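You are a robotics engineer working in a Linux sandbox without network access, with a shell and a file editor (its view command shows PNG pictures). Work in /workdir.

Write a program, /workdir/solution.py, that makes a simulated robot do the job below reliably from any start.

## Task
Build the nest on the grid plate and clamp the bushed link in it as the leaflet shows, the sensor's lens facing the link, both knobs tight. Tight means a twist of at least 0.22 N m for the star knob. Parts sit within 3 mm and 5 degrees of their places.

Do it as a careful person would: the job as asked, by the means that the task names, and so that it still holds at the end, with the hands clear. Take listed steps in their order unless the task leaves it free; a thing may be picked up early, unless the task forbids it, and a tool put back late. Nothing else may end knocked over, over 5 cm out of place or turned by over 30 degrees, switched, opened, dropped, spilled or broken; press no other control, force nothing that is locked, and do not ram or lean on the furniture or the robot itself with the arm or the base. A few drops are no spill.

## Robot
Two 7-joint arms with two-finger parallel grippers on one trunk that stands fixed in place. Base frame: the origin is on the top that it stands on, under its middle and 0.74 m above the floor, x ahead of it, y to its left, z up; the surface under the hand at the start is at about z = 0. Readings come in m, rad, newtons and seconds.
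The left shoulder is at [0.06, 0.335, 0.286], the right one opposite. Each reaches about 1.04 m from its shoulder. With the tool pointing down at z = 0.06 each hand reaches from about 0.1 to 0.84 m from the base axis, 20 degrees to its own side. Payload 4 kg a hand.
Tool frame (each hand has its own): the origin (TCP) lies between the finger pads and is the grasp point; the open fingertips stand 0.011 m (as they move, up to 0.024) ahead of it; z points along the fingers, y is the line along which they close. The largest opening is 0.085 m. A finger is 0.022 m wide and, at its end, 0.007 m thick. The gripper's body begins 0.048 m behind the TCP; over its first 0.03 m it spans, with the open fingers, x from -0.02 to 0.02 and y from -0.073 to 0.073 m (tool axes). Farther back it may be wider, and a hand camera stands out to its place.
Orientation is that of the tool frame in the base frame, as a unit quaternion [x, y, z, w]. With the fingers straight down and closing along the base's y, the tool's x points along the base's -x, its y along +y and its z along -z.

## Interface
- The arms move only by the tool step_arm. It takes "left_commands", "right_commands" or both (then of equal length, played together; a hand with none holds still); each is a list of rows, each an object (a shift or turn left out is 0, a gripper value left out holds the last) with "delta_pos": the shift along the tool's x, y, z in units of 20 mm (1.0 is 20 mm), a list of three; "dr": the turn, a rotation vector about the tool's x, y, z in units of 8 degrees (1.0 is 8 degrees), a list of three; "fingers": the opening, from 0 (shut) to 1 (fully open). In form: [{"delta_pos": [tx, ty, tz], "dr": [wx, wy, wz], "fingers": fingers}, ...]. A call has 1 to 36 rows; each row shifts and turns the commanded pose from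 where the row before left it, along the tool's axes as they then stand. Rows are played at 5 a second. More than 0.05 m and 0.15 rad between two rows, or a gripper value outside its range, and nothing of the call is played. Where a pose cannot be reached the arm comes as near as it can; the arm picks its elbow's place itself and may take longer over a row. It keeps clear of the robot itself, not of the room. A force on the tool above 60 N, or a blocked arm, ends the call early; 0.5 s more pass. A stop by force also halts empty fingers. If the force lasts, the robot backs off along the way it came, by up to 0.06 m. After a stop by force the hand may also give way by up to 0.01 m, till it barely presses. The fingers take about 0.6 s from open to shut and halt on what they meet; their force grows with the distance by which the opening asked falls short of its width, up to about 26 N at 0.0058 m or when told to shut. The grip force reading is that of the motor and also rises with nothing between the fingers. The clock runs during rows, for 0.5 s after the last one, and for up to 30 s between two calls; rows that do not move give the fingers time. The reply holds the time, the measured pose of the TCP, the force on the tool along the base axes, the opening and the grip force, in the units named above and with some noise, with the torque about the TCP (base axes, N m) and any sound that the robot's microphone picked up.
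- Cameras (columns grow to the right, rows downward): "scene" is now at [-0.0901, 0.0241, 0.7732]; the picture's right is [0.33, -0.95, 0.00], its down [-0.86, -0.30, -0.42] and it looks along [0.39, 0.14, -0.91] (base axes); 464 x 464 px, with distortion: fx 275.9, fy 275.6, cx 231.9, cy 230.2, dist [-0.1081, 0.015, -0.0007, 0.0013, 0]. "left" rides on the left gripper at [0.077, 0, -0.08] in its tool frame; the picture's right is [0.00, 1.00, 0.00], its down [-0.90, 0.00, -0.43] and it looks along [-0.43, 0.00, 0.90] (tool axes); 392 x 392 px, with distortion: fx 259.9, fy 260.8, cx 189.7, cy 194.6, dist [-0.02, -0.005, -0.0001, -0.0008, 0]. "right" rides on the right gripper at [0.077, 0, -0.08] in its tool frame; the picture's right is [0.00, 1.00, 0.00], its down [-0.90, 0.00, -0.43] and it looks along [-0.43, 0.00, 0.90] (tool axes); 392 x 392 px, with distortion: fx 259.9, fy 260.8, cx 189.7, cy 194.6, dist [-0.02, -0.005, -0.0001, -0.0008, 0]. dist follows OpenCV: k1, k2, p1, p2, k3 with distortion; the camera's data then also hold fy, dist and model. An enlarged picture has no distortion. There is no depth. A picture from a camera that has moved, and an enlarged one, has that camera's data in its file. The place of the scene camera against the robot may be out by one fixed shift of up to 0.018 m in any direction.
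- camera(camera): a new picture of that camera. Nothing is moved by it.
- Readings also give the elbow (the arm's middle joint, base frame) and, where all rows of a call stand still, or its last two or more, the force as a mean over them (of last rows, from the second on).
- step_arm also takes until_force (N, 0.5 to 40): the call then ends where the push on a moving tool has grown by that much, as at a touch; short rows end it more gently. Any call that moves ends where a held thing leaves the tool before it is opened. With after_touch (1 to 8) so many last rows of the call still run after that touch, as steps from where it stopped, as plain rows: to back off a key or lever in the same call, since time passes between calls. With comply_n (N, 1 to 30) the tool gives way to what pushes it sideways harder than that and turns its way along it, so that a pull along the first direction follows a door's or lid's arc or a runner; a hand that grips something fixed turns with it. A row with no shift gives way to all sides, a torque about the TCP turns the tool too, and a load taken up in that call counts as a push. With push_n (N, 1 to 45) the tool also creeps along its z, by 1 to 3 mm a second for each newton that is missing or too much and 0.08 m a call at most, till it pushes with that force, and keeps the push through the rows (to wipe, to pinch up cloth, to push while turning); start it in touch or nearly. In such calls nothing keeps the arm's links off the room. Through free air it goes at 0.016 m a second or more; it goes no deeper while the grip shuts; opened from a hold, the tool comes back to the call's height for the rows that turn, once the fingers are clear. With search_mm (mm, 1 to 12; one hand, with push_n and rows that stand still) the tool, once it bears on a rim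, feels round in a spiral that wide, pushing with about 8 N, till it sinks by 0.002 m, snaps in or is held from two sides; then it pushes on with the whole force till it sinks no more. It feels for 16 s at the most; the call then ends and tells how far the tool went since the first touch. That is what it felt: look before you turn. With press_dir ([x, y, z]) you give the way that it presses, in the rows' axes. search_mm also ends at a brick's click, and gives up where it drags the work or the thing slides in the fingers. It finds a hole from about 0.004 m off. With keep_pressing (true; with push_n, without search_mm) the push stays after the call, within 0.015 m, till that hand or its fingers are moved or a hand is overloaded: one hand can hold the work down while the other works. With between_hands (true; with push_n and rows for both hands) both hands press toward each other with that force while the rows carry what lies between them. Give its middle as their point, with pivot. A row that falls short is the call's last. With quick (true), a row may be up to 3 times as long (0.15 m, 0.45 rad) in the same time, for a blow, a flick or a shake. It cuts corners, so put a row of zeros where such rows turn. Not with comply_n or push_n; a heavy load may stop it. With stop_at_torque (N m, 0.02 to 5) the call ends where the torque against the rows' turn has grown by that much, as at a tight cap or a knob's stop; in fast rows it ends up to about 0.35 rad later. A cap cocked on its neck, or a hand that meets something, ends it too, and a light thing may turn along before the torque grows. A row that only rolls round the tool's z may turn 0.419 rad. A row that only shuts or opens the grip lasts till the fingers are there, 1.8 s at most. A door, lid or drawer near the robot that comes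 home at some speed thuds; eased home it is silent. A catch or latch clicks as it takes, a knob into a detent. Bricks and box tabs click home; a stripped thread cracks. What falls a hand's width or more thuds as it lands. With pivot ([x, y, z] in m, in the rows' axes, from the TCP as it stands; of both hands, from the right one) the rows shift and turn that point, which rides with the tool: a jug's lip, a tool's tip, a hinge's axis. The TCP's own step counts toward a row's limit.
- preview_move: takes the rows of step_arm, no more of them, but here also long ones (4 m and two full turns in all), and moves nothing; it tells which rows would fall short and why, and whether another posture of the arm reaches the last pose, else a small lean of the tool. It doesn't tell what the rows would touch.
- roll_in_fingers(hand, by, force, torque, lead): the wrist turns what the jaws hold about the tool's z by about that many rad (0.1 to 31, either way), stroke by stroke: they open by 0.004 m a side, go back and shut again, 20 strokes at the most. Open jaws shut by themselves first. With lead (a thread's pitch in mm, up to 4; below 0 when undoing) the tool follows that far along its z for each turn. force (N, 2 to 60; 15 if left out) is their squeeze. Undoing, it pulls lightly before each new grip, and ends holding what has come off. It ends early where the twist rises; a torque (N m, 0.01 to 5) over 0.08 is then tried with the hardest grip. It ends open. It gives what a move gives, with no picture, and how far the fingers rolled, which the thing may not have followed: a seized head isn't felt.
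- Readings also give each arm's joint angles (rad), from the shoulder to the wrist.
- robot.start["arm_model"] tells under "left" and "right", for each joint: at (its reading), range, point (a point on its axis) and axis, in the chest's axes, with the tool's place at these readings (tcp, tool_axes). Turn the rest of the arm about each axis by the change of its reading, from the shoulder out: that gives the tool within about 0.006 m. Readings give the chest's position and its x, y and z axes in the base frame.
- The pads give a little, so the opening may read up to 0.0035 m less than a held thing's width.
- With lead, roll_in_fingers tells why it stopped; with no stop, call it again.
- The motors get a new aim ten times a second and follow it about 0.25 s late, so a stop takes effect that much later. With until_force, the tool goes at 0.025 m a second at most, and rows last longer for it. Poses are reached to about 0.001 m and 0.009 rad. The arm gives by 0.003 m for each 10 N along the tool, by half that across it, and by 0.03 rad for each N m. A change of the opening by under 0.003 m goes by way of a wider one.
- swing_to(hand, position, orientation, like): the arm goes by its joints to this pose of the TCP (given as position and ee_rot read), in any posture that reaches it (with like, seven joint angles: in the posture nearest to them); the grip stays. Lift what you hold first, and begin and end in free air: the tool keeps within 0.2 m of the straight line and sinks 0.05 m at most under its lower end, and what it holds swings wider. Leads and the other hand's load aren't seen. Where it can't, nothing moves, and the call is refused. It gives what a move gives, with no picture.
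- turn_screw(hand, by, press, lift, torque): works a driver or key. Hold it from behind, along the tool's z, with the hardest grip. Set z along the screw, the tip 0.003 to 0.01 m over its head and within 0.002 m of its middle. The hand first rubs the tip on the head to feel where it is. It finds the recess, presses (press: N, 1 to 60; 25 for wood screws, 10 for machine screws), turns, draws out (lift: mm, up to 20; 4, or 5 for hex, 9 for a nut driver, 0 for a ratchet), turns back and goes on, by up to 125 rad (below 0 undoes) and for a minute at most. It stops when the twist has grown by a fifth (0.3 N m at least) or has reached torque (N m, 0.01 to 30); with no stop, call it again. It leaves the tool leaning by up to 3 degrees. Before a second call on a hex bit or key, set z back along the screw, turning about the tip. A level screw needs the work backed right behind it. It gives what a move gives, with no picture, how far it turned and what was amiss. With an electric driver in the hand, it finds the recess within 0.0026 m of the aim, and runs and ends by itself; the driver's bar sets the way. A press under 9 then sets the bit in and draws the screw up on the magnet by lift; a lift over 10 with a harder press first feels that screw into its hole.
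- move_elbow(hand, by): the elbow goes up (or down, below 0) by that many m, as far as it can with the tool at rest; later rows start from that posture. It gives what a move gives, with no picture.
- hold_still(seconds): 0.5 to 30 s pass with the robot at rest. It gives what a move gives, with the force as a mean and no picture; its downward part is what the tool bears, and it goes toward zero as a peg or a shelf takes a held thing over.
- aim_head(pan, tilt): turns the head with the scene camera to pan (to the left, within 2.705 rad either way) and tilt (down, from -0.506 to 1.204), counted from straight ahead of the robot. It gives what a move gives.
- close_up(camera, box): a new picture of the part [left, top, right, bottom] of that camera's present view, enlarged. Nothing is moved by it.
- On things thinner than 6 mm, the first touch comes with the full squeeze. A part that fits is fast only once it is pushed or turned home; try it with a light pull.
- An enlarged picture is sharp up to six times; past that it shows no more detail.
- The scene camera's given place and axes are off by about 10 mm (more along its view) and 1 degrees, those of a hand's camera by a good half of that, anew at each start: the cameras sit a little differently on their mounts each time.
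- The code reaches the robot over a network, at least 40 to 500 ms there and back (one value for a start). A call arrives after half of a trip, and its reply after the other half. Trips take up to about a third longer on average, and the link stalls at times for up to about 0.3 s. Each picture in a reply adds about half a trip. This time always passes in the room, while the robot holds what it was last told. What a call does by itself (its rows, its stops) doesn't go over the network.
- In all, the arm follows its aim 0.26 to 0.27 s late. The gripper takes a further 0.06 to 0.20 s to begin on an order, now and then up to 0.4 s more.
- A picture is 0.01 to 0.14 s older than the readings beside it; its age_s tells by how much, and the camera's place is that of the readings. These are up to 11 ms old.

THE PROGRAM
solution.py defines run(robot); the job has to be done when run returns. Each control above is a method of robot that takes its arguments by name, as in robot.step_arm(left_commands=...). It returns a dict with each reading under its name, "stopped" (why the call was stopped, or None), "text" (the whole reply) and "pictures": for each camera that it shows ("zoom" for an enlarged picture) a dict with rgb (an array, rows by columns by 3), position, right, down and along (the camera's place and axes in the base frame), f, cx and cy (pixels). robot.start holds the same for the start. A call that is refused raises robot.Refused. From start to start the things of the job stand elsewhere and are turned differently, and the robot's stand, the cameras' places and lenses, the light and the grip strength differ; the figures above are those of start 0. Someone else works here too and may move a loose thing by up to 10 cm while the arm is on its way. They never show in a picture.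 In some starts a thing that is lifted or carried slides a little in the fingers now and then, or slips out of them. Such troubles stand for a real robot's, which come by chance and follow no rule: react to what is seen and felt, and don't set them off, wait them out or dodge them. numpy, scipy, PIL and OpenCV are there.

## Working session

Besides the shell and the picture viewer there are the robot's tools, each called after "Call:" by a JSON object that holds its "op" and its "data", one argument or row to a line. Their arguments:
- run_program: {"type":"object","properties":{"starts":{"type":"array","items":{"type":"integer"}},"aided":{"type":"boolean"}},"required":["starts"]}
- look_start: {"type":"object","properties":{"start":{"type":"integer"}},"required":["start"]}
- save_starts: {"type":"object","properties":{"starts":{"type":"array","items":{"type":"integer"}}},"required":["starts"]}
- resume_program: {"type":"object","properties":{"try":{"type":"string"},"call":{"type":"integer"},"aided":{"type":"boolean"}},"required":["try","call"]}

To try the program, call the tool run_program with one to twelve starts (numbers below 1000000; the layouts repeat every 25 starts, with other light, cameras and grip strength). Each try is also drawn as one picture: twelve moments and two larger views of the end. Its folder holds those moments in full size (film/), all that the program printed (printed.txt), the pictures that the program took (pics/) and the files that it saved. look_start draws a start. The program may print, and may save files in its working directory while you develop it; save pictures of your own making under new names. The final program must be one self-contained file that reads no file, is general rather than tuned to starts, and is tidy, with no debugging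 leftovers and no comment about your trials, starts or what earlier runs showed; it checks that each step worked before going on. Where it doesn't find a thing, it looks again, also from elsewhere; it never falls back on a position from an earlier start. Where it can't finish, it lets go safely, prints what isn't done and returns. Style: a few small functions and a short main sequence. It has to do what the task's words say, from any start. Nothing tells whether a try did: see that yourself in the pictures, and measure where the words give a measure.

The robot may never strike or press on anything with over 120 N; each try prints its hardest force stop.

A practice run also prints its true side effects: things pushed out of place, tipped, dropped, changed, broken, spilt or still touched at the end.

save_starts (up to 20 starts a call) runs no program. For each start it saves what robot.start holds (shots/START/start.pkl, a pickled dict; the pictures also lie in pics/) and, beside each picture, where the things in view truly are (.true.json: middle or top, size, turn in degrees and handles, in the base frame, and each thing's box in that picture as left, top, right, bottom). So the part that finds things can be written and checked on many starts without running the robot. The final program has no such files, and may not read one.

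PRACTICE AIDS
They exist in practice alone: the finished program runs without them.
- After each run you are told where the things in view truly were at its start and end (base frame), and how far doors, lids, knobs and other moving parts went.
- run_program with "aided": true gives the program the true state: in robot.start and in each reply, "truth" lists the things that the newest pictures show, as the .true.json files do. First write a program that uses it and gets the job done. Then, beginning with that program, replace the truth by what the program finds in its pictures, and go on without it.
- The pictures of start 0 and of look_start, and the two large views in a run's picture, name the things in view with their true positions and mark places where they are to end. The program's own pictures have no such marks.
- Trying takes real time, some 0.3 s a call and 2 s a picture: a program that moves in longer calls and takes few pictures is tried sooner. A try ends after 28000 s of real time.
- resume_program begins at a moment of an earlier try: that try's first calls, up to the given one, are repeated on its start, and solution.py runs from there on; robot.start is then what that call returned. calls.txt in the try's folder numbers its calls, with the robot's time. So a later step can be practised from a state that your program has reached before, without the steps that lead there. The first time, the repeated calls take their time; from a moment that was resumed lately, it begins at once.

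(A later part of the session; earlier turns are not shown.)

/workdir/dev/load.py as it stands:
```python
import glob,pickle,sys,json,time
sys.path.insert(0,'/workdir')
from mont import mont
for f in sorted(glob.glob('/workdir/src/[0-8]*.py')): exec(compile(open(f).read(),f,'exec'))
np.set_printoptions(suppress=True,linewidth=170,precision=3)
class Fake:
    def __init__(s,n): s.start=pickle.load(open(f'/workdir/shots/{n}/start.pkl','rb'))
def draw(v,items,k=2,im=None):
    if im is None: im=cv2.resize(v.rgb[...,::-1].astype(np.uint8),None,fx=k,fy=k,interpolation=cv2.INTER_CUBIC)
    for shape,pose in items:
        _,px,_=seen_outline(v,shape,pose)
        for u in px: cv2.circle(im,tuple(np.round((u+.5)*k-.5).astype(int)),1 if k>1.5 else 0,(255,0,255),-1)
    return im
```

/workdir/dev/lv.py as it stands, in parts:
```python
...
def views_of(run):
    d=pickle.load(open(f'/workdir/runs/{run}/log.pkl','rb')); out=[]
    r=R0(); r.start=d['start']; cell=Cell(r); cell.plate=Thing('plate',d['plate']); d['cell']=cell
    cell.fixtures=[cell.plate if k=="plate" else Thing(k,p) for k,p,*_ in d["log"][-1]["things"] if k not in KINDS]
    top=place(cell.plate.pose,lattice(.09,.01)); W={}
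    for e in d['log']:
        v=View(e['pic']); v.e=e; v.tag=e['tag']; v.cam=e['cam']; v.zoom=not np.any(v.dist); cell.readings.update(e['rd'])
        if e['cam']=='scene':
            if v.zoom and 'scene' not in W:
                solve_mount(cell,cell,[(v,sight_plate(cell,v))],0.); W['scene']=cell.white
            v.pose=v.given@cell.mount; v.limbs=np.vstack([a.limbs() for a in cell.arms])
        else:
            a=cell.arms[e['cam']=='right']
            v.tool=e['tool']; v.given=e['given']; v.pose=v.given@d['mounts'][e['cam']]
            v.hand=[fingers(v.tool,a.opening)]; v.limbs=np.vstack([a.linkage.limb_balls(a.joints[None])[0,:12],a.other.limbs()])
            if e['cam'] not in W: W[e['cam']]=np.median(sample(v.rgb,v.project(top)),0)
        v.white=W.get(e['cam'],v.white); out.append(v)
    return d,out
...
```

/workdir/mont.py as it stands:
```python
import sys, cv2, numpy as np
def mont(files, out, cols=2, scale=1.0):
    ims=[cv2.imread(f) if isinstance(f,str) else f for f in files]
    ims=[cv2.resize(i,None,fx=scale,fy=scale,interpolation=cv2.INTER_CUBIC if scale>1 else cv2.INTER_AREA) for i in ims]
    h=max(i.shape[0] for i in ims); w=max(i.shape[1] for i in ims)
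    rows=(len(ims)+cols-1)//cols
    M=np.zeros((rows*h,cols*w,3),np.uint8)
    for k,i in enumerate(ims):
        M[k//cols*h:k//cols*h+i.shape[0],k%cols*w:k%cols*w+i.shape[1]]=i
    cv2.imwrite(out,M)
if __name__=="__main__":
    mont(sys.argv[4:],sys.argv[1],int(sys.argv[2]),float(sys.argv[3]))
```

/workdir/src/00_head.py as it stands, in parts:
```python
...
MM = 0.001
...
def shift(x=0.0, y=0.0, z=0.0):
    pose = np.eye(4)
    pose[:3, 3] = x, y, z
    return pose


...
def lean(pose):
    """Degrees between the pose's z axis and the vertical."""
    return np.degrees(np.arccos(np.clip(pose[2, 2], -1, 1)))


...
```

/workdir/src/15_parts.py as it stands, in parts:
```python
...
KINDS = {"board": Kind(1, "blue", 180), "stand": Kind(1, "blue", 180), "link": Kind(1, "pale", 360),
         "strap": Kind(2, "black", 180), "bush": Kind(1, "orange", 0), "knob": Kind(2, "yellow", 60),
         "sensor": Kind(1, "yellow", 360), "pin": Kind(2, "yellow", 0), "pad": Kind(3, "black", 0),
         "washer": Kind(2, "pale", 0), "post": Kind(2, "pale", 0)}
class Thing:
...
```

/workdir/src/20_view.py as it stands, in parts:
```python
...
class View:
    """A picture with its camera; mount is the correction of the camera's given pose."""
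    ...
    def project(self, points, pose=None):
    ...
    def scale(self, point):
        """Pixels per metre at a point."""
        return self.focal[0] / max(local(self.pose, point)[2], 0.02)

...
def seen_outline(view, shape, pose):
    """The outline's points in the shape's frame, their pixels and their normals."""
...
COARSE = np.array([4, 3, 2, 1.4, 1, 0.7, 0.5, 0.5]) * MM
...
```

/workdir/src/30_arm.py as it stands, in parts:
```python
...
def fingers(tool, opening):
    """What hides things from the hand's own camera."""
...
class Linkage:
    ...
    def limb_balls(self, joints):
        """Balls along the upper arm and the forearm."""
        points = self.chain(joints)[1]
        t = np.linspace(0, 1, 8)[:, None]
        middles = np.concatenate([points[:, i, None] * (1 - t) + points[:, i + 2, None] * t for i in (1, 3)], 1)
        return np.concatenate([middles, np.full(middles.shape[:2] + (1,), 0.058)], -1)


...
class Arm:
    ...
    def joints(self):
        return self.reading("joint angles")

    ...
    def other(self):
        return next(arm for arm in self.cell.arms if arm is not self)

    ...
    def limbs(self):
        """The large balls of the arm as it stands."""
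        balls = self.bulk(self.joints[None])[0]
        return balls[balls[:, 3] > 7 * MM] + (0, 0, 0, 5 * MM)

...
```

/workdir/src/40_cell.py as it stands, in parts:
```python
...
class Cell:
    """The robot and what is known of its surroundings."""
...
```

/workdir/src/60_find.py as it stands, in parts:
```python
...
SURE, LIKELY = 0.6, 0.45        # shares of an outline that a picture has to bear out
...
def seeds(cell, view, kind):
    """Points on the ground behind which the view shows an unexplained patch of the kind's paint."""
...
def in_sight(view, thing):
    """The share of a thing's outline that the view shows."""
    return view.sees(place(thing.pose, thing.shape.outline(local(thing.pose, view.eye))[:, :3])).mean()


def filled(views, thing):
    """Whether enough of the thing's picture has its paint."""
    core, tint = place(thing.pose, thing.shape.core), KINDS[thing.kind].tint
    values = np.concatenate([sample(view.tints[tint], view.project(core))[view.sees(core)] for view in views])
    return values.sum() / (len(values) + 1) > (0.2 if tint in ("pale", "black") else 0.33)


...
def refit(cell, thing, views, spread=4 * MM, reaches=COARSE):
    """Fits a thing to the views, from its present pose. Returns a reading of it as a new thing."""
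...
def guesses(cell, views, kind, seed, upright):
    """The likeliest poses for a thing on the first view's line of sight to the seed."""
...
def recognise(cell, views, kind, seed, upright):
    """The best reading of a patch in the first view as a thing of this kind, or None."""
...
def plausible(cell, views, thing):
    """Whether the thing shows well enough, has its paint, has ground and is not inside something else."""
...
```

Call:
{"op": "run_program", "data": {
  "starts": [6,7,8,10,13,15,17]
}}

```text
start 6: the program ran to its end; ended at 580 s after 192 calls; force stops 0; side effects: none; picture: runs/009_start6/film.png
truly, at the start (base frame, m): rest pad middle [0.248, 0.374, 0.019], turned -131.0 degrees; rest pad middle [0.52, 0.445, 0.019], turned -73.0 degrees; rest pad middle [0.471, 0.629, 0.019], turned -141.0 degrees; part sensor middle [0.114, 0.269, 0.03], turned 9.0 degrees; locating pin middle [0.442, 0.385, 0.03], turned -4.0 degrees; heel post middle [0.426, 0.529, 0.013], turned -92.0 degrees; heel post middle [0.4, 0.424, 0.027], turned -94.0 degrees; alloy link middle [0.175, -0.093, 0.017], turned -71.0 degrees; orange bush middle [0.509, 0.561, 0.018], turned 100.0 degrees; clamp strap middle [0.49, -0.122, 0.006], turned 20.0 degrees; thick washer middle [0.435, 0.565, 0.011], turned -90.0 degrees; clamp strap middle [0.299, -0.066, 0.006], turned -165.0 degrees; thick washer middle [0.435, 0.505, 0.011], turned -90.0 degrees; star knob middle [0.323, -0.244, 0.011], turned -14.0 degrees; star knob middle [0.392, -0.261, 0.011], turned -13.0 degrees; blue parts board middle [0.325, 0.495, 0.011], turned -90.0 degrees
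truly, at the end (base frame, m): rest pad middle [0.248, 0.374, 0.019], turned -131.0 degrees; rest pad middle [0.52, 0.445, 0.019], turned -73.0 degrees; rest pad middle [0.471, 0.629, 0.019], turned -141.0 degrees; part sensor middle [0.114, 0.269, 0.03], turned 9.0 degrees; locating pin middle [0.442, 0.385, 0.03], turned -4.0 degrees; heel post middle [0.426, 0.529, 0.013], turned -92.0 degrees; heel post middle [0.4, 0.424, 0.027], turned -94.0 degrees; alloy link middle [0.175, -0.093, 0.017], turned -71.0 degrees; orange bush middle [0.509, 0.561, 0.018], turned 100.0 degrees; clamp strap middle [0.49, -0.122, 0.006], turned 20.0 degrees; thick washer middle [0.435, 0.565, 0.011], turned -90.0 degrees; clamp strap middle [0.299, -0.066, 0.006], turned -165.0 degrees; thick washer middle [0.435, 0.505, 0.011], turned -90.0 degrees; star knob middle [0.323, -0.244, 0.011], turned -14.0 degrees; star knob middle [0.392, -0.261, 0.011], turned -13.0 degrees; washer stand middle [0.435, 0.535, 0.006], turned -90.0 degrees
missing ['post'] t 579.8 1152.8485143184662

start 7: the program ran to its end; ended at 594 s after 188 calls; force stops 0; side effects: none; picture: runs/009_start7/film.png
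truly, at the start (base frame, m): rest pad middle [0.56, 0.487, 0.019], turned 48.0 degrees; rest pad middle [0.169, 0.374, 0.019], turned 99.0 degrees; rest pad middle [0.485, 0.463, 0.019], turned -65.0 degrees; part sensor middle [0.273, 0.318, 0.016], turned 68.0 degrees; locating pin middle [0.423, 0.483, 0.012], turned 82.0 degrees; locating pin middle [0.427, 0.361, 0.03], turned -73.0 degrees; heel post middle [0.411, 0.199, 0.027], turned -11.0 degrees; heel post middle [0.431, 0.431, 0.027], turned 26.0 degrees; alloy link middle [0.099, -0.126, 0.017], turned 171.0 degrees; clamp strap middle [0.296, -0.093, 0.006], turned -131.0 degrees; thick washer middle [0.385, 0.515, 0.011], turned -90.0 degrees; clamp strap middle [0.364, -0.293, 0.006], turned -121.0 degrees; thick washer middle [0.385, 0.455, 0.011], turned -90.0 degrees; star knob middle [0.264, -0.207, 0.011], turned -102.0 degrees; star knob middle [0.429, -0.058, 0.011], turned -82.0 degrees; leaflet middle [0.562, 0.196, 0.133], turned -89.0 degrees
truly, at the end (base frame, m): rest pad middle [0.169, 0.374, 0.019], turned 99.0 degrees; part sensor middle [0.273, 0.318, 0.016], turned 68.0 degrees; heel post middle [0.411, 0.199, 0.027], turned -11.0 degrees; alloy link middle [0.099, -0.126, 0.017], turned 171.0 degrees; clamp strap middle [0.296, -0.093, 0.006], turned -131.0 degrees; clamp strap middle [0.364, -0.293, 0.006], turned -121.0 degrees; star knob middle [0.264, -0.207, 0.011], turned -102.0 degrees; star knob middle [0.429, -0.058, 0.011], turned -82.0 degrees; blue parts board middle [0.275, 0.445, 0.011], turned -90.0 degrees; washer stand middle [0.385, 0.485, 0.006], turned -90.0 degrees; leaflet middle [0.562, 0.196, 0.133], turned -89.0 degrees
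missing [] t 593.3 831.0726971626282

start 8: the program ran to its end; ended at 517 s after 194 calls; force stops 0; side effects: none; picture: runs/009_start8/film.png
truly, at the start (base frame, m): rest pad middle [0.168, 0.248, 0.019], turned 49.0 degrees; rest pad middle [0.142, 0.328, 0.019], turned -4.0 degrees; rest pad middle [0.193, 0.33, 0.019], turned 155.0 degrees; part sensor middle [0.324, 0.364, 0.022], turned 27.0 degrees; locating pin middle [0.598, 0.614, 0.03], turned 156.0 degrees; heel post middle [0.544, 0.467, 0.027], turned 157.0 degrees; heel post middle [0.472, 0.346, 0.027], turned -8.0 degrees; alloy link middle [0.141, -0.046, 0.017], turned -95.0 degrees; orange bush middle [0.456, 0.631, 0.018], turned 48.0 degrees; clamp strap middle [0.265, -0.086, 0.006], turned -2.0 degrees; thick washer middle [0.476, 0.545, 0.011], turned -121.0 degrees; clamp strap middle [0.423, -0.104, 0.006], turned 162.0 degrees; thick washer middle [0.446, 0.493, 0.011], turned -121.0 degrees; star knob middle [0.318, -0.268, 0.011], turned 22.0 degrees; star knob middle [0.627, -0.17, 0.011], turned -112.0 degrees; washer stand middle [0.461, 0.519, 0.006], turned -121.0 degrees
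truly, at the end (base frame, m): rest pad middle [0.168, 0.248, 0.019], turned 49.0 degrees; rest pad middle [0.142, 0.328, 0.019], turned -4.0 degrees; rest pad middle [0.193, 0.33, 0.019], turned 155.0 degrees; part sensor middle [0.324, 0.364, 0.022], turned 27.0 degrees; locating pin middle [0.598, 0.614, 0.03], turned 156.0 degrees; heel post middle [0.544, 0.467, 0.027], turned 157.0 degrees; heel post middle [0.472, 0.346, 0.027], turned -8.0 degrees; alloy link middle [0.141, -0.046, 0.017], turned -95.0 degrees; orange bush middle [0.456, 0.631, 0.018], turned 48.0 degrees; clamp strap middle [0.265, -0.086, 0.006], turned -2.0 degrees; clamp strap middle [0.423, -0.104, 0.006], turned 162.0 degrees; star knob middle [0.318, -0.268, 0.011], turned 22.0 degrees; star knob middle [0.627, -0.17, 0.011], turned -112.0 degrees; blue parts board middle [0.34, 0.5, 0.011], turned -88.0 degrees; washer stand middle [0.461, 0.519, 0.006], turned -121.0 degrees; figure seven punch middle [0.309, -0.77, 0.03], turned -90.0 degrees
missing [] t 516.5 729.2732908725739

start 10: the program ran to its end; ended at 276 s after 123 calls; force stops 0; side effects: none; picture: runs/009_start10/film.png
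truly, at the start (base frame, m): rest pad middle [0.456, 0.354, 0.019], turned 21.0 degrees; rest pad middle [0.474, 0.41, 0.019], turned 131.0 degrees; part sensor middle [0.447, 0.293, 0.03], turned 95.0 degrees; locating pin middle [0.216, 0.434, 0.012], turned -86.0 degrees; locating pin middle [0.347, 0.356, 0.03], turned -10.0 degrees; heel post middle [0.414, 0.417, 0.027], turned 112.0 degrees; alloy link middle [0.248, -0.144, 0.017], turned -89.0 degrees; orange bush middle [0.271, 0.685, 0.018], turned -132.0 degrees; clamp strap middle [0.129, 0.166, 0.006], turned 21.0 degrees; thick washer middle [0.491, 0.595, 0.011], turned -99.0 degrees; clamp strap middle [0.46, -0.019, 0.006], turned 174.0 degrees; thick washer middle [0.482, 0.536, 0.011], turned -99.0 degrees; star knob middle [0.522, -0.142, 0.011], turned -49.0 degrees; star knob middle [0.353, -0.304, 0.011], turned -53.0 degrees; washer stand middle [0.486, 0.566, 0.006], turned -99.0 degrees; blue parts board middle [0.325, 0.495, 0.011], turned -90.0 degrees
truly, at the end (base frame, m): rest pad middle [0.205, 0.53, 0.019], turned 61.0 degrees; rest pad middle [0.456, 0.354, 0.019], turned 21.0 degrees; rest pad middle [0.474, 0.41, 0.019], turned 131.0 degrees; part sensor middle [0.447, 0.293, 0.03], turned 95.0 degrees; locating pin middle [0.216, 0.434, 0.012], turned -86.0 degrees; locating pin middle [0.347, 0.356, 0.03], turned -10.0 degrees; heel post middle [0.414, 0.417, 0.027], turned 112.0 degrees; heel post middle [0.159, 0.538, 0.027], turned 178.0 degrees; alloy link middle [0.248, -0.144, 0.017], turned -89.0 degrees; orange bush middle [0.271, 0.685, 0.018], turned -132.0 degrees; clamp strap middle [0.129, 0.166, 0.006], turned 21.0 degrees; thick washer middle [0.491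, 0.595, 0.011], turned -99.0 degrees; clamp strap middle [0.46, -0.019, 0.006], turned 174.0 degrees; thick washer middle [0.482, 0.536, 0.011], turned -99.0 degrees; star knob middle [0.522, -0.142, 0.011], turned -49.0 degrees; star knob middle [0.353, -0.304, 0.011], turned -53.0 degrees
missing [] t 276.2 415.78171372413635

start 13: the program crashed; ended at 29 s after 14 calls; force stops 0; side effects: none; picture: runs/009_start13/film.png
truly, at the start (base frame, m): rest pad middle [0.588, 0.527, 0.019], turned -39.0 degrees; rest pad middle [0.617, 0.463, 0.019], turned -131.0 degrees; rest pad middle [0.443, 0.213, 0.019], turned 101.0 degrees; part sensor middle [0.423, 0.154, 0.03], turned 177.0 degrees; locating pin middle [0.481, 0.258, 0.03], turned -143.0 degrees; locating pin middle [0.423, 0.282, 0.03], turned -8.0 degrees; heel post middle [0.303, 0.48, 0.027], turned 149.0 degrees; heel post middle [0.348, 0.532, 0.027], turned -52.0 degrees; alloy link middle [-0.116, 0.105, 0.017], turned 37.0 degrees; orange bush middle [0.271, 0.41, 0.018], turned 40.0 degrees; clamp strap middle [0.097, -0.037, 0.006], turned -34.0 degrees; thick washer middle [0.641, 0.325, 0.011], turned -163.0 degrees; clamp strap middle [0.171, -0.134, 0.006], turned 31.0 degrees; thick washer middle [0.584, 0.308, 0.011], turned -163.0 degrees; star knob middle [-0.021, -0.108, 0.011], turned -48.0 degrees; star knob middle [0.251, -0.197, 0.011], turned -35.0 degrees
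truly, at the end (base frame, m): rest pad middle [0.588, 0.527, 0.019], turned -39.0 degrees; rest pad middle [0.443, 0.213, 0.019], turned 101.0 degrees; locating pin middle [0.423, 0.282, 0.03], turned -8.0 degrees; heel post middle [0.303, 0.48, 0.027], turned 149.0 degrees; heel post middle [0.348, 0.532, 0.027], turned -52.0 degrees; alloy link middle [-0.116, 0.105, 0.017], turned 37.0 degrees; orange bush middle [0.271, 0.41, 0.018], turned 40.0 degrees; clamp strap middle [0.097, -0.037, 0.006], turned -34.0 degrees; thick washer middle [0.641, 0.325, 0.011], turned -163.0 degrees; clamp strap middle [0.171, -0.134, 0.006], turned 31.0 degrees; thick washer middle [0.584, 0.308, 0.011], turned -163.0 degrees; star knob middle [-0.021, -0.108, 0.011], turned -48.0 degrees; star knob middle [0.251, -0.197, 0.011], turned -35.0 degrees; blue parts board middle [0.438, 0.403, 0.011], turned -135.0 degrees; leaflet middle [0.464, 0.013, 0.133], turned -136.0 degrees; washer stand middle [0.612, 0.316, 0.006], turned -163.0 degrees
Traceback (most recent call last):
  File "solution.py", line 1592, in run
    get_bearings(cell); search(cell,True)
    ~~~~~~~~~~~~^^^^^^
  File "solution.py", line 1114, in get_bearings
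    right.park()
    ~~~~~~~~~~^^
  File "solution.py", line 852, in park
    raise Trouble(f"the {self.side} arm has no place to wait")
<run_path>.Trouble: the right arm has no place to wait

start 15: the program ran to its end; ended at 675 s after 198 calls; force stops 0; side effects: none; picture: runs/009_start15/film.png
truly, at the start (base frame, m): rest pad middle [0.155, 0.311, 0.019], turned -19.0 degrees; rest pad middle [0.246, 0.319, 0.014], turned 8.0 degrees; rest pad middle [0.423, 0.243, 0.019], turned 133.0 degrees; part sensor middle [0.478, 0.4, 0.03], turned -2.0 degrees; locating pin middle [0.451, 0.324, 0.03], turned 177.0 degrees; locating pin middle [0.004, 0.399, 0.03], turned -12.0 degrees; heel post middle [0.388, 0.569, 0.027], turned -172.0 degrees; heel post middle [0.42, 0.169, 0.027], turned -121.0 degrees; alloy link middle [0.342, -0.335, 0.017], turned 14.0 degrees; orange bush middle [0.3, 0.602, 0.018], turned 93.0 degrees; clamp strap middle [0.292, -0.177, 0.006], turned 24.0 degrees; thick washer middle [0.37, 0.501, 0.011], turned -83.0 degrees; clamp strap middle [0.091, -0.186, 0.006], turned 59.0 degrees; thick washer middle [0.377, 0.441, 0.011], turned -83.0 degrees; star knob middle [0.121, 0.155, 0.011], turned 134.0 degrees; star knob middle [0.425, -0.16, 0.011], turned -128.0 degrees
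truly, at the end (base frame, m): rest pad middle [0.155, 0.311, 0.019], turned -19.0 degrees; rest pad middle [0.246, 0.319, 0.014], turned 8.0 degrees; locating pin middle [0.451, 0.324, 0.03], turned 177.0 degrees; locating pin middle [0.004, 0.399, 0.03], turned -12.0 degrees; heel post middle [0.388, 0.569, 0.027], turned -172.0 degrees; heel post middle [0.42, 0.169, 0.027], turned -121.0 degrees; alloy link middle [0.342, -0.335, 0.017], turned 14.0 degrees; orange bush middle [0.3, 0.602, 0.018], turned 93.0 degrees; clamp strap middle [0.292, -0.177, 0.006], turned 24.0 degrees; thick washer middle [0.37, 0.501, 0.011], turned -83.0 degrees; clamp strap middle [0.091, -0.186, 0.006], turned 59.0 degrees; thick washer middle [0.377, 0.441, 0.011], turned -83.0 degrees; star knob middle [0.121, 0.155, 0.011], turned 134.0 degrees; star knob middle [0.425, -0.16, 0.011], turned -128.0 degrees; blue parts board middle [0.275, 0.445, 0.011], turned -90.0 degrees; washer stand middle [0.373, 0.471, 0.006], turned -83.0 degrees
missing [] t 674.4 970.5369217395782

start 17: the program ran to its end; ended at 574 s after 210 calls; force stops 0; side effects: none; picture: runs/009_start17/film.png
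truly, at the start (base frame, m): rest pad middle [0.236, 0.485, 0.019], turned -130.0 degrees; rest pad middle [0.15, 0.223, 0.019], turned -110.0 degrees; rest pad middle [0.505, 0.531, 0.019], turned 40.0 degrees; part sensor middle [0.426, 0.462, 0.03], turned -162.0 degrees; locating pin middle [0.427, 0.594, 0.017], turned -70.0 degrees; heel post middle [0.478, 0.329, 0.027], turned -95.0 degrees; heel post middle [0.486, 0.378, 0.027], turned 44.0 degrees; alloy link middle [0.19, -0.024, 0.017], turned 101.0 degrees; orange bush middle [0.481, 0.475, 0.018], turned -10.0 degrees; clamp strap middle [0.307, -0.023, 0.006], turned 22.0 degrees; thick washer middle [0.451, 0.594, 0.011], turned -80.0 degrees; clamp strap middle [0.465, -0.235, 0.006], turned -65.0 degrees; thick washer middle [0.454, 0.534, 0.011], turned -85.0 degrees; star knob middle [0.392, 0.017, 0.011], turned 163.0 degrees; star knob middle [0.34, -0.153, 0.011], turned -168.0 degrees; blue parts board middle [0.325, 0.545, 0.011], turned -90.0 degrees
truly, at the end (base frame, m): rest pad middle [0.236, 0.485, 0.019], turned -130.0 degrees; rest pad middle [0.15, 0.223, 0.019], turned -110.0 degrees; rest pad middle [0.505, 0.531, 0.019], turned 40.0 degrees; part sensor middle [0.426, 0.462, 0.03], turned -162.0 degrees; locating pin middle [0.427, 0.594, 0.017], turned -70.0 degrees; heel post middle [0.478, 0.329, 0.027], turned -95.0 degrees; heel post middle [0.486, 0.378, 0.027], turned 44.0 degrees; alloy link middle [0.19, -0.024, 0.017], turned 101.0 degrees; orange bush middle [0.481, 0.475, 0.018], turned -10.0 degrees; clamp strap middle [0.307, -0.023, 0.006], turned 22.0 degrees; thick washer middle [0.451, 0.594, 0.011], turned -80.0 degrees; clamp strap middle [0.465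, -0.235, 0.006], turned -65.0 degrees; thick washer middle [0.454, 0.534, 0.011], turned -85.0 degrees; star knob middle [0.392, 0.017, 0.011], turned 163.0 degrees; star knob middle [0.34, -0.153, 0.011], turned -168.0 degrees; washer stand middle [0.452, 0.564, 0.006], turned -86.0 degrees
missing [] t 573.9 928.0827145576477
```

```bash
cd /workdir && for s in 6 7 15; do echo == $s; grep -v travel runs/009_start$s/debug.txt | grep -v '> calib' | sed -e 's/ l0 h[-0-9]*//g' -e "s/'//g" -e 's/  */ /g' | awk '/study/{ if ($0 ~ /\[\] \[/) {printf "."; next}; sub(/\] \[[a-z, ]*\]$/,"]")} {print}' | cut -c1-250; done
```

```text
== 6
 64 63 14 > search True
 64 63 14 > suspects []
 64 63 14 < suspects []
 87 68 19 study scene [board[324.6 495. 11. ], bush[509.4 561.5 17.2], pad[248.2 373.8 19. ], pin[441.2 385.1 30. ], pad[519.4 445. 19. ]]
 111 68 22 study scene [sensor[114.1 268.2 29.9], post[400. 423.9 27. ]]
 124 68 26 study scene [pad[470.6 629.2 19. ]]
 141 68 32 study scene [washer[440. 509.9 3. ], washer[439.9 570.6 3. ]]
 156 68 34 study scene [strap[ 489.5 -121.6 6. ]]
 176 68 36 study scene [strap[299.1 -65.6 6. ], link[175.6 -92.4 17. ]]
 185 68 39 study scene [knob[ 392.3 -260.5 11. ], knob[ 323.5 -243.1 11. ]]
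. 197 118 42 study left [pin[ 76.7 406.7 30. ]]
 204 125 44 NOTE The washer is no longer where it was.
 205 125 45 NOTE The washer is no longer where it was.
 214 125 49 study left [washer[431.8 514.4 3. ]]
.... 264 166 56 study left [washer[435.5 572.9 3. ]]
........... 359 248 71 > suspects [, , , , , , , , , , , , , , , , , , , , , , , , , ]
 581 248 71 < suspects [post[399.3 59.8 26.3] l17 h7, post[704.6 -9.4 26.5] l16 h-64, post[425.6 237.4 51.5] l107 h1, post[442.9 529.8 27.2] l140 h95, post[ 83.6 -23.6 26.9] l16 h-26, post[384.9 62. 58.5] l145 h2]
 581 248 71 > inspect post[399.3 59.8 26.3] l17 h7
 617 288 73 inspected []
 617 288 73 > inspect post[704.6 -9.4 26.5] l16 h-64
 618 288 73 inspected []
 618 288 73 > inspect post[425.6 237.4 51.5] l107 h1
 637 304 75 inspected []
 637 304 75 > inspect post[442.9 529.8 27.2] l140 h95
 661 324 77 inspected []
 661 324 77 > inspect post[ 83.6 -23.6 26.9] l16 h-26
 686 345 79 inspected []
 686 345 79 > inspect post[384.9 62. 58.5] l145 h2
 710 364 81 inspected []
.... 749 398 87 NOTE The washer is no longer where it was.
.. 765 411 90 NOTE The washer is no longer where it was.
 771 411 92 study left [stand[435. 536. 5.2], washer[434.8 565.1 11. ]]
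................. 942 541 109 > suspects [, , , , , , , , , , , , , , , , , , , , , , , ]
 1103 541 109 < suspects [washer[436.9 504.7 6.7] l4 h-162, washer[242.6 332. 45.5] l85 h-90, washer[390.2 363. 14.8] l56 h91, washer[704.7 -15.4 12.1] l51 h179, washer[711.6 331.3 14.1] l70 h180, washer[225.1 82.4 45.5] l79 h-180]
 1103 541 109 > inspect washer[436.9 504.7 6.7] l4 h-162
 1153 580 111 inspected [washer[435. 504.8 11. ]]
== 7
 67 68 14 > search True
 67 68 14 > suspects []
 67 68 14 < suspects []
 93 76 23 study scene [board[275.7 445.2 11. ], stand[384.2 483.6 5.2], pad[169.4 374.9 19. ], pad[486. 463.2 19. ], pad[560.6 487.2 19. ], pin[427.7 360.8 30. ], post[411.5 198.6 27. ], post[431.5 430.9 27. ]]
. 130 76 30 study scene [washer[385.6 454.9 11. ], washer[385.8 515. 11. ]]
. 159 76 36 study scene [strap[296.1 -93.3 6. ], knob[429.6 -58.6 11. ]]
 168 76 37 study scene [link[ 98.2 -126.5 17. ]]
 180 76 40 study scene [strap[ 363.7 -292.6 6. ], knob[ 263.5 -206.8 11. ]]
.. 205 135 44 study left [bush[177.9 625. 17.2]]
................. 347 269 67 > suspects [, , , , , , , , , , , , , , , , , , , , , , , , , , ]
 376 269 67 < suspects [sensor[273.9 318.2 16.5] l81 h67, pin[423.9 483.6 11.4] l91 h-5]
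 376 269 67 > inspect sensor[273.9 318.2 16.5] l81 h67
 493 309 69 inspected []
 493 309 69 > inspect pin[423.9 483.6 11.4] l91 h-5
 581 359 71 inspected [pin[423.1 483.5 11.6] l90 h-5]
........................ 774 567 103 > suspects [, , , , , , , , , , , , , , , , , , , , , , , ]
 786 567 103 < suspects [sensor[273.5 318.1 15.9] l82 h69]
 786 567 103 > inspect sensor[273.5 318.1 15.9] l82 h69
 831 593 105 inspected [sensor[273.7 318. 16.4] l82 h68]
== 15
 70 75 14 > search True
 70 75 14 > suspects []
 70 75 14 < suspects []
 103 84 23 study scene [board[275.1 445.1 11. ], washer[382.2 445.9 3. ], pad[422.8 243.1 19. ], pin[450.6 324.4 30. ], sensor[477.5 400.3 29.9], post[420.3 168.8 27. ]]
 138 84 28 study scene [pad[154.7 311.3 19. ], pin[ 3.8 398.6 30. ], knob[120.6 154.5 11. ]]
 154 84 32 study scene [stand[373.3 470.2 5.2], post[388.9 570.2 27. ]]
. 167 84 36 study scene [strap[ 291.6 -177. 6. ], knob[ 424.5 -159.7 11. ]]
 181 84 38 study scene [strap[ 91. -185.2 6. ]]
 185 84 39 study scene [link[ 342.1 -334.5 17. ]]
....... 255 189 53 study left [bush[299.7 602.1 17.2]]
... 305 228 60 study left [washer[370.1 501.4 11. ]]
....... 374 295 67 > suspects [, , , , , , , , , , , , , , , , , , , , , , , , , ]
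 506 295 67 < suspects [pad[ 438.8 -124.5 17.4] l135 h-89, pad[-109.7 93.2 13.3] l108 h-153, pad[431.8 255.7 18.8] l22 h-125, pad[311.3 621.4 22.3] l170 h72]
 506 295 67 > inspect pad[ 438.8 -124.5 17.4] l135 h-89
 564 348 69 inspected []
 564 348 69 > inspect pad[-109.7 93.2 13.3] l108 h-153
 565 348 69 NOTE Trying another viewpoint: the left arm found no way to [-0.136 0.087 0.125]
 567 348 69 NOTE Trying another viewpoint: the left arm found no way to [-0.136 0.096 0.125]
 569 348 69 NOTE Trying another viewpoint: the left arm found no way to [-0.134 0.105 0.125]
 595 380 70 NOTE Trying another viewpoint: the right arm found no way to [-0.147 0.046 0.111]
 597 380 70 NOTE Trying another viewpoint: the right arm found no way to [-0.16 0.062 0.111]
 609 394 71 inspected []
 609 394 71 > inspect pad[431.8 255.7 18.8] l22 h-125
 637 421 73 inspected []
 637 421 73 > inspect pad[311.3 621.4 22.3] l170 h72
 656 440 75 inspected []
........................ 859 629 107 > suspects [, , , , , , , , , , , , , , , , , , , , , , , ]
 909 629 107 < suspects [pad[247.7 317.9 17. ] l42 h171, pad[389.8 586.9 15.5] l37 h-81, pad[309.8 621.6 19.2] l18 h-143, pad[492.6 420.3 17.4] l37 h-112]
 909 629 107 > inspect pad[247.7 317.9 17. ] l42 h171
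 971 674 109 inspected [pad[246.5 318.9 14.8] l58 h94]
```

```bash
cd /workdir && cat > dev/lw.py <<'E'
class R0: pass
def load_run(run):
    d=pickle.load(open(f'/workdir/runs/{run}/log.pkl','rb')); out=[]
    r=R0(); r.start=d['start']; cell=Cell(r); cell.plate=Thing('plate',d['plate']); d['cell']=cell
    cell.room=[cell.plate if k=='plate' else Thing(k,p) for k,p,*_ in d['final'][5:] if k not in KINDS]
    cell.mount=d['scene']
    for a in cell.arms: a.mount=d['mounts'][a.side]
    d['T']=[Thing(k,p,u) for k,p,pl,u in d['final'] if k in KINDS]
    for i,e in enumerate(d['log']):
        v=View(e['pic']); v.e=e; v.i=i; v.tag=e['tag']; v.cam=e['cam']; v.zoom=not np.any(v.dist); cell.readings.update(e['rd'])
        v.given=e['given']; v.pose=e['pose']; v.white=e['white']
        if e['cam']=='scene': v.limbs=np.vstack([a.limbs() for a in cell.arms])
        else:
            a=cell.arms[e['cam']=='right']; v.tool=e['tool']
            v.hand=[fingers(v.tool,a.opening)]; v.limbs=np.vstack([a.linkage.limb_balls(a.joints[None])[0,:12],a.other.limbs()])
        out.append(v)
    return d,out
def wide(V): return [v for v in V if v.tag in('search','vantage') and (not v.zoom or v.cam=='scene' and v.focal[0]<1300)]
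def crop(v,thing,items=None,size=300,span=None):
    span=span or thing.shape.radius*1.5+.01; k=size/(2*span*v.scale(thing.middle)); u=v.project(thing.middle)
    M=np.array([[k,0,size/2-k*u[0]],[0,k,size/2-k*u[1]]]); im=cv2.warpAffine(v.rgb[...,::-1].astype(np.uint8),M,(size,size),flags=cv2.INTER_CUBIC)
    for t in ([thing] if items is None else items):
        for p in seen_outline(v,t.shape,t.pose)[1]: cv2.circle(im,tuple(np.round(M@np.r_[p,1]).astype(int)),1,(255,0,255),-1)
    return im
def label(im,t):
    cv2.putText(im,t,(2,14),cv2.FONT_HERSHEY_SIMPLEX,.45,(0,0,0),3); cv2.putText(im,t,(2,14),cv2.FONT_HERSHEY_SIMPLEX,.45,(255,255,255),1); return im
E
cat > dev/t7.py <<'E'
exec(open('/workdir/dev/load.py').read()); exec(open('/workdir/dev/lw.py').read())
import collections
ims=[]; stat=collections.defaultdict(collections.Counter)
for run in sys.argv[2:]:
    d,V=load_run(run); cell=d['cell']; T=d['T']
    for v in wide(V)[:16]:
        for t in T:
            v.things=cell.fixtures+cell.room+[x for x in T if x is not t]
            if in_sight(v,t)<.85 or v.scale(t.middle)<500: continue
            cell.parts=[x for x in T if x is not t and (x.kind=='board' or x.kind=='stand' and t.kind!='board')]
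            if not t.upright: cell.parts=[x for x in T if x is not t]
            S=seeds(cell,v,t.kind); u=v.project(t.middle)
            ds=[np.linalg.norm(v.project(s)-u)/v.scale(t.middle) for s in S]
            why='ok'
            if min(ds,default=1)>max(.025,t.shape.radius*.7): why='noseed'
            else:
                r=recognise(cell,[v],t.kind,S[np.argmin(ds)],t.upright)
                if not r or np.linalg.norm(v.project(r.thing.middle)-u)/v.scale(t.middle)>.004 or r.thing.upright and np.linalg.norm(r.thing.middle-t.middle)>.004 or r.share<LIKELY:
                    q=refit(cell,t,[v]); why='low' if q.share<LIKELY else 'unfilled' if not filled([v],t) else 'implaus' if not plausible(cell,[v],q.thing) else 'scan'
            stat[t.kind+('' if t.upright else '*')][why]+=1
            if why!='ok': ims.append(label(crop(v,t,[],200),'%s %s %s#%d %s'%(run[-2:],t.kind,v.cam[0],v.i,why)))
for k,c in stat.items(): print(k,dict(c),end='; ')
mont(ims[:48],sys.argv[1],8)
E
export OMP_NUM_THREADS=1; python3 dev/t7.py v/a.png 009_start6 009_start7 009_start8 & python3 dev/t7.py v/b.png 009_start10 009_start15 009_start17; wait; python3 mont.py v/c.png 1 1 v/a.png v/b.png
```

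```text
pin {'ok': 13}; pad {'ok': 23, 'scan': 2, 'unfilled': 1}; post {'ok': 17, 'scan': 2, 'noseed': 1}; washer {'ok': 4, 'scan': 1, 'noseed': 10}; strap {'ok': 17, 'noseed': 1, 'scan': 1}; knob {'ok': 17}; link {'ok': 5}; pin* {'scan': 3, 'ok': 3}; sensor {'ok': 10}; board {'ok': 3, 'scan': 1}; bush {'ok': 6, 'unfilled': 1}; pad* {'scan': 2}; stand {'ok': 1}; bush {'ok': 11}; pad {'ok': 37, 'scan': 1}; pin {'ok': 21}; post {'noseed': 3, 'ok': 24}; washer {'noseed': 14, 'scan': 4, 'ok': 25}; board {'ok': 7}; sensor {'ok': 3}; strap {'ok': 14}; link {'ok': 5}; knob {'ok': 14}; stand {'unfilled': 1, 'scan': 2, 'ok': 6}; pin* {'ok': 6, 'scan': 3}; sensor* {'ok': 8}; 
```

View /workdir/v/c.png

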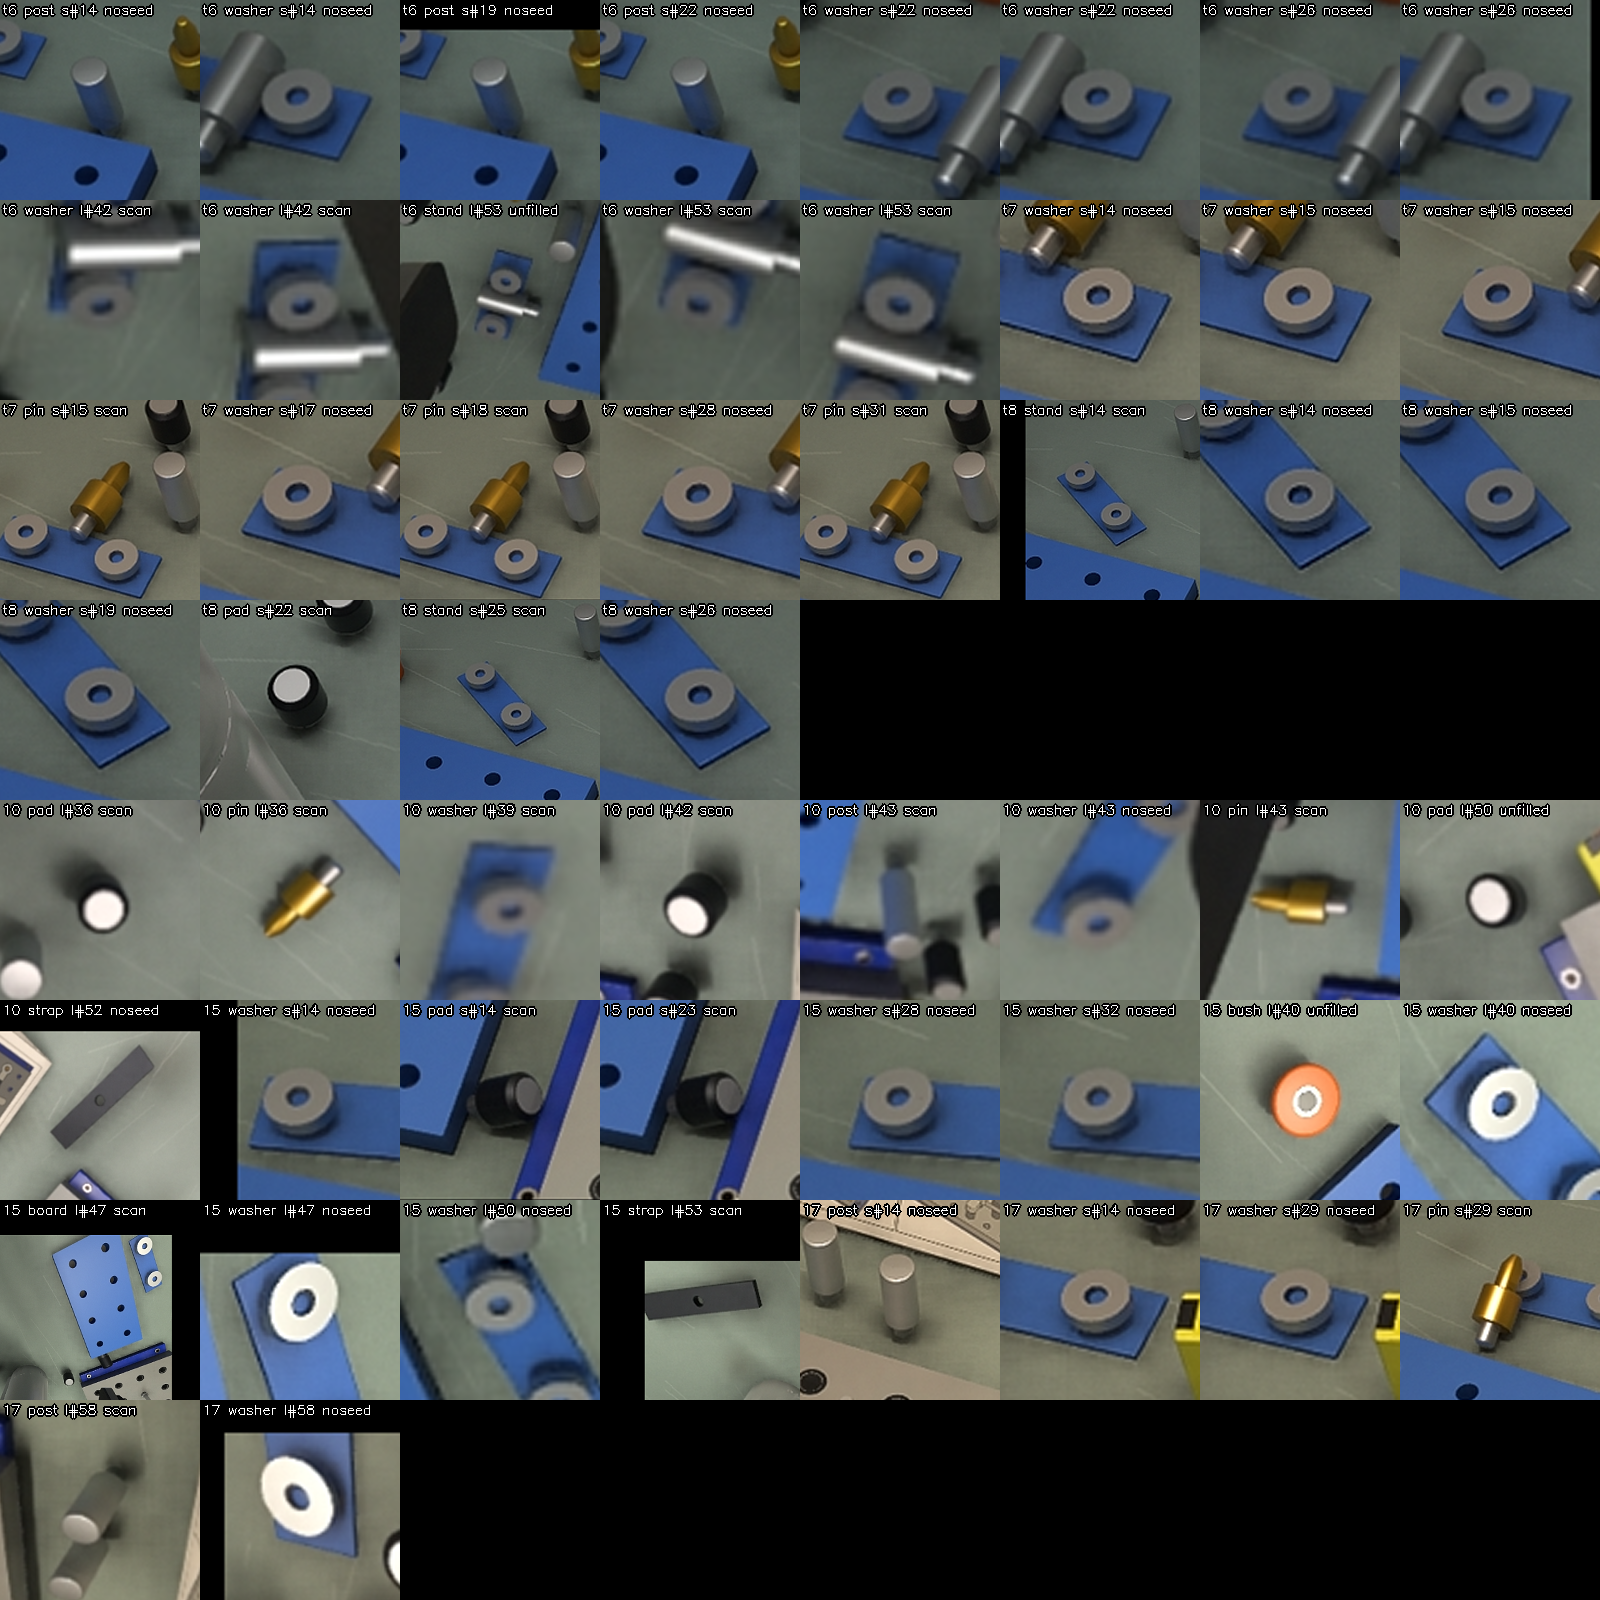

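```bash
cd /workdir && cat > dev/t8.py <<'E'
exec(open('/workdir/dev/load.py').read()); exec(open('/workdir/dev/lw.py').read())
ims=[]
for run,i,kind,mid in [('009_start7',67,'sensor',[273.9,318.2,16.5]),('009_start7',103,'sensor',[273.9,318.2,16.5]),('009_start6',75,'post',[442.9,529.8,27.2]),('009_start15',107,'pad',[247.7,317.9,17])]:
    d,V=load_run(run); cell=d['cell']; views=V[i:i+2]; mid=np.array(mid)*MM
    cell.parts=[Thing(k,p,u) for k,p,pl,u in views[0].e['things'] if k in KINDS]
    for o in (1,-1):
        t0=time.time(); G=guesses(cell,views[::o],kind,mid,False); t1=time.time()
        R=[refit(cell,Thing(kind,p,False),views,5*MM,np.r_[7*MM,5.5*MM,COARSE]) for p in G]
        print(run,'%.0fs %.0fs'%(t1-t0,time.time()-t1),[('%.2f'%r.share,plausible(cell,views,r.thing),round(lean(r.thing.pose))) for r in R])
    b=max(R,key=lambda r:r.share).thing if R else Thing(kind,shift(*mid))
    for v in views: ims.append(draw(v,[(b.shape,b.pose)],1.0) if 0 else crop(v,b,size=400))
mont(ims,'v/a.png',4)
E
OMP_NUM_THREADS=1 python3 dev/t8.py
```

```text
009_start7 5s 2s [('0.44', True, 2), ('0.47', True, 126), ('0.36', True, 63), ('0.52', True, 109), ('0.44', np.False_, 16), ('0.45', True, 62), ('0.26', np.False_, 23), ('0.50', True, 105)]
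009_start7 6s 2s [('0.41', True, 4), ('0.47', True, 126), ('0.53', True, 99), ('0.52', True, 104), ('0.20', np.False_, 19), ('0.28', np.False_, 14), ('0.45', True, 62), ('0.36', True, 63)]
009_start7 5s 2s [('0.67', True, 82), ('0.66', True, 83), ('0.29', True, 77), ('0.26', True, 121), ('0.30', True, 101), ('0.35', True, 84), ('0.29', True, 67), ('0.31', True, 118)]
009_start7 5s 2s [('0.67', True, 82), ('0.67', True, 82), ('0.43', True, 121), ('0.57', True, 97), ('0.33', True, 56), ('0.32', True, 122), ('0.39', True, 105), ('0.36', True, 69)]
009_start6 2s 2s [('0.32', True, 123), ('0.30', np.False_, 35), ('0.34', np.False_, 32), ('0.20', True, 57), ('0.28', np.False_, 141), ('0.23', True, 61), ('0.23', np.False_, 145), ('0.31', True, 58)]
009_start6 2s 2s [('0.31', True, 121), ('0.33', True, 123), ('0.34', True, 108), ('0.23', np.False_, 159), ('0.29', True, 48), ('0.26', True, 158), ('0.26', True, 159), ('0.34', True, 36)]
009_start15 2s 2s [('0.82', True, 58), ('0.46', True, 33), ('0.47', True, 33), ('0.34', True, 96), ('0.32', True, 25), ('0.34', np.False_, 22), ('0.32', np.False_, 79), ('0.37', True, 29)]
009_start15 2s 2s [('0.39', np.False_, 20), ('0.46', True, 33), ('0.82', True, 58), ('0.38', True, 15), ('0.34', True, 96), ('0.37', np.False_, 20), ('0.44', True, 100), ('0.46', True, 33)]
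```

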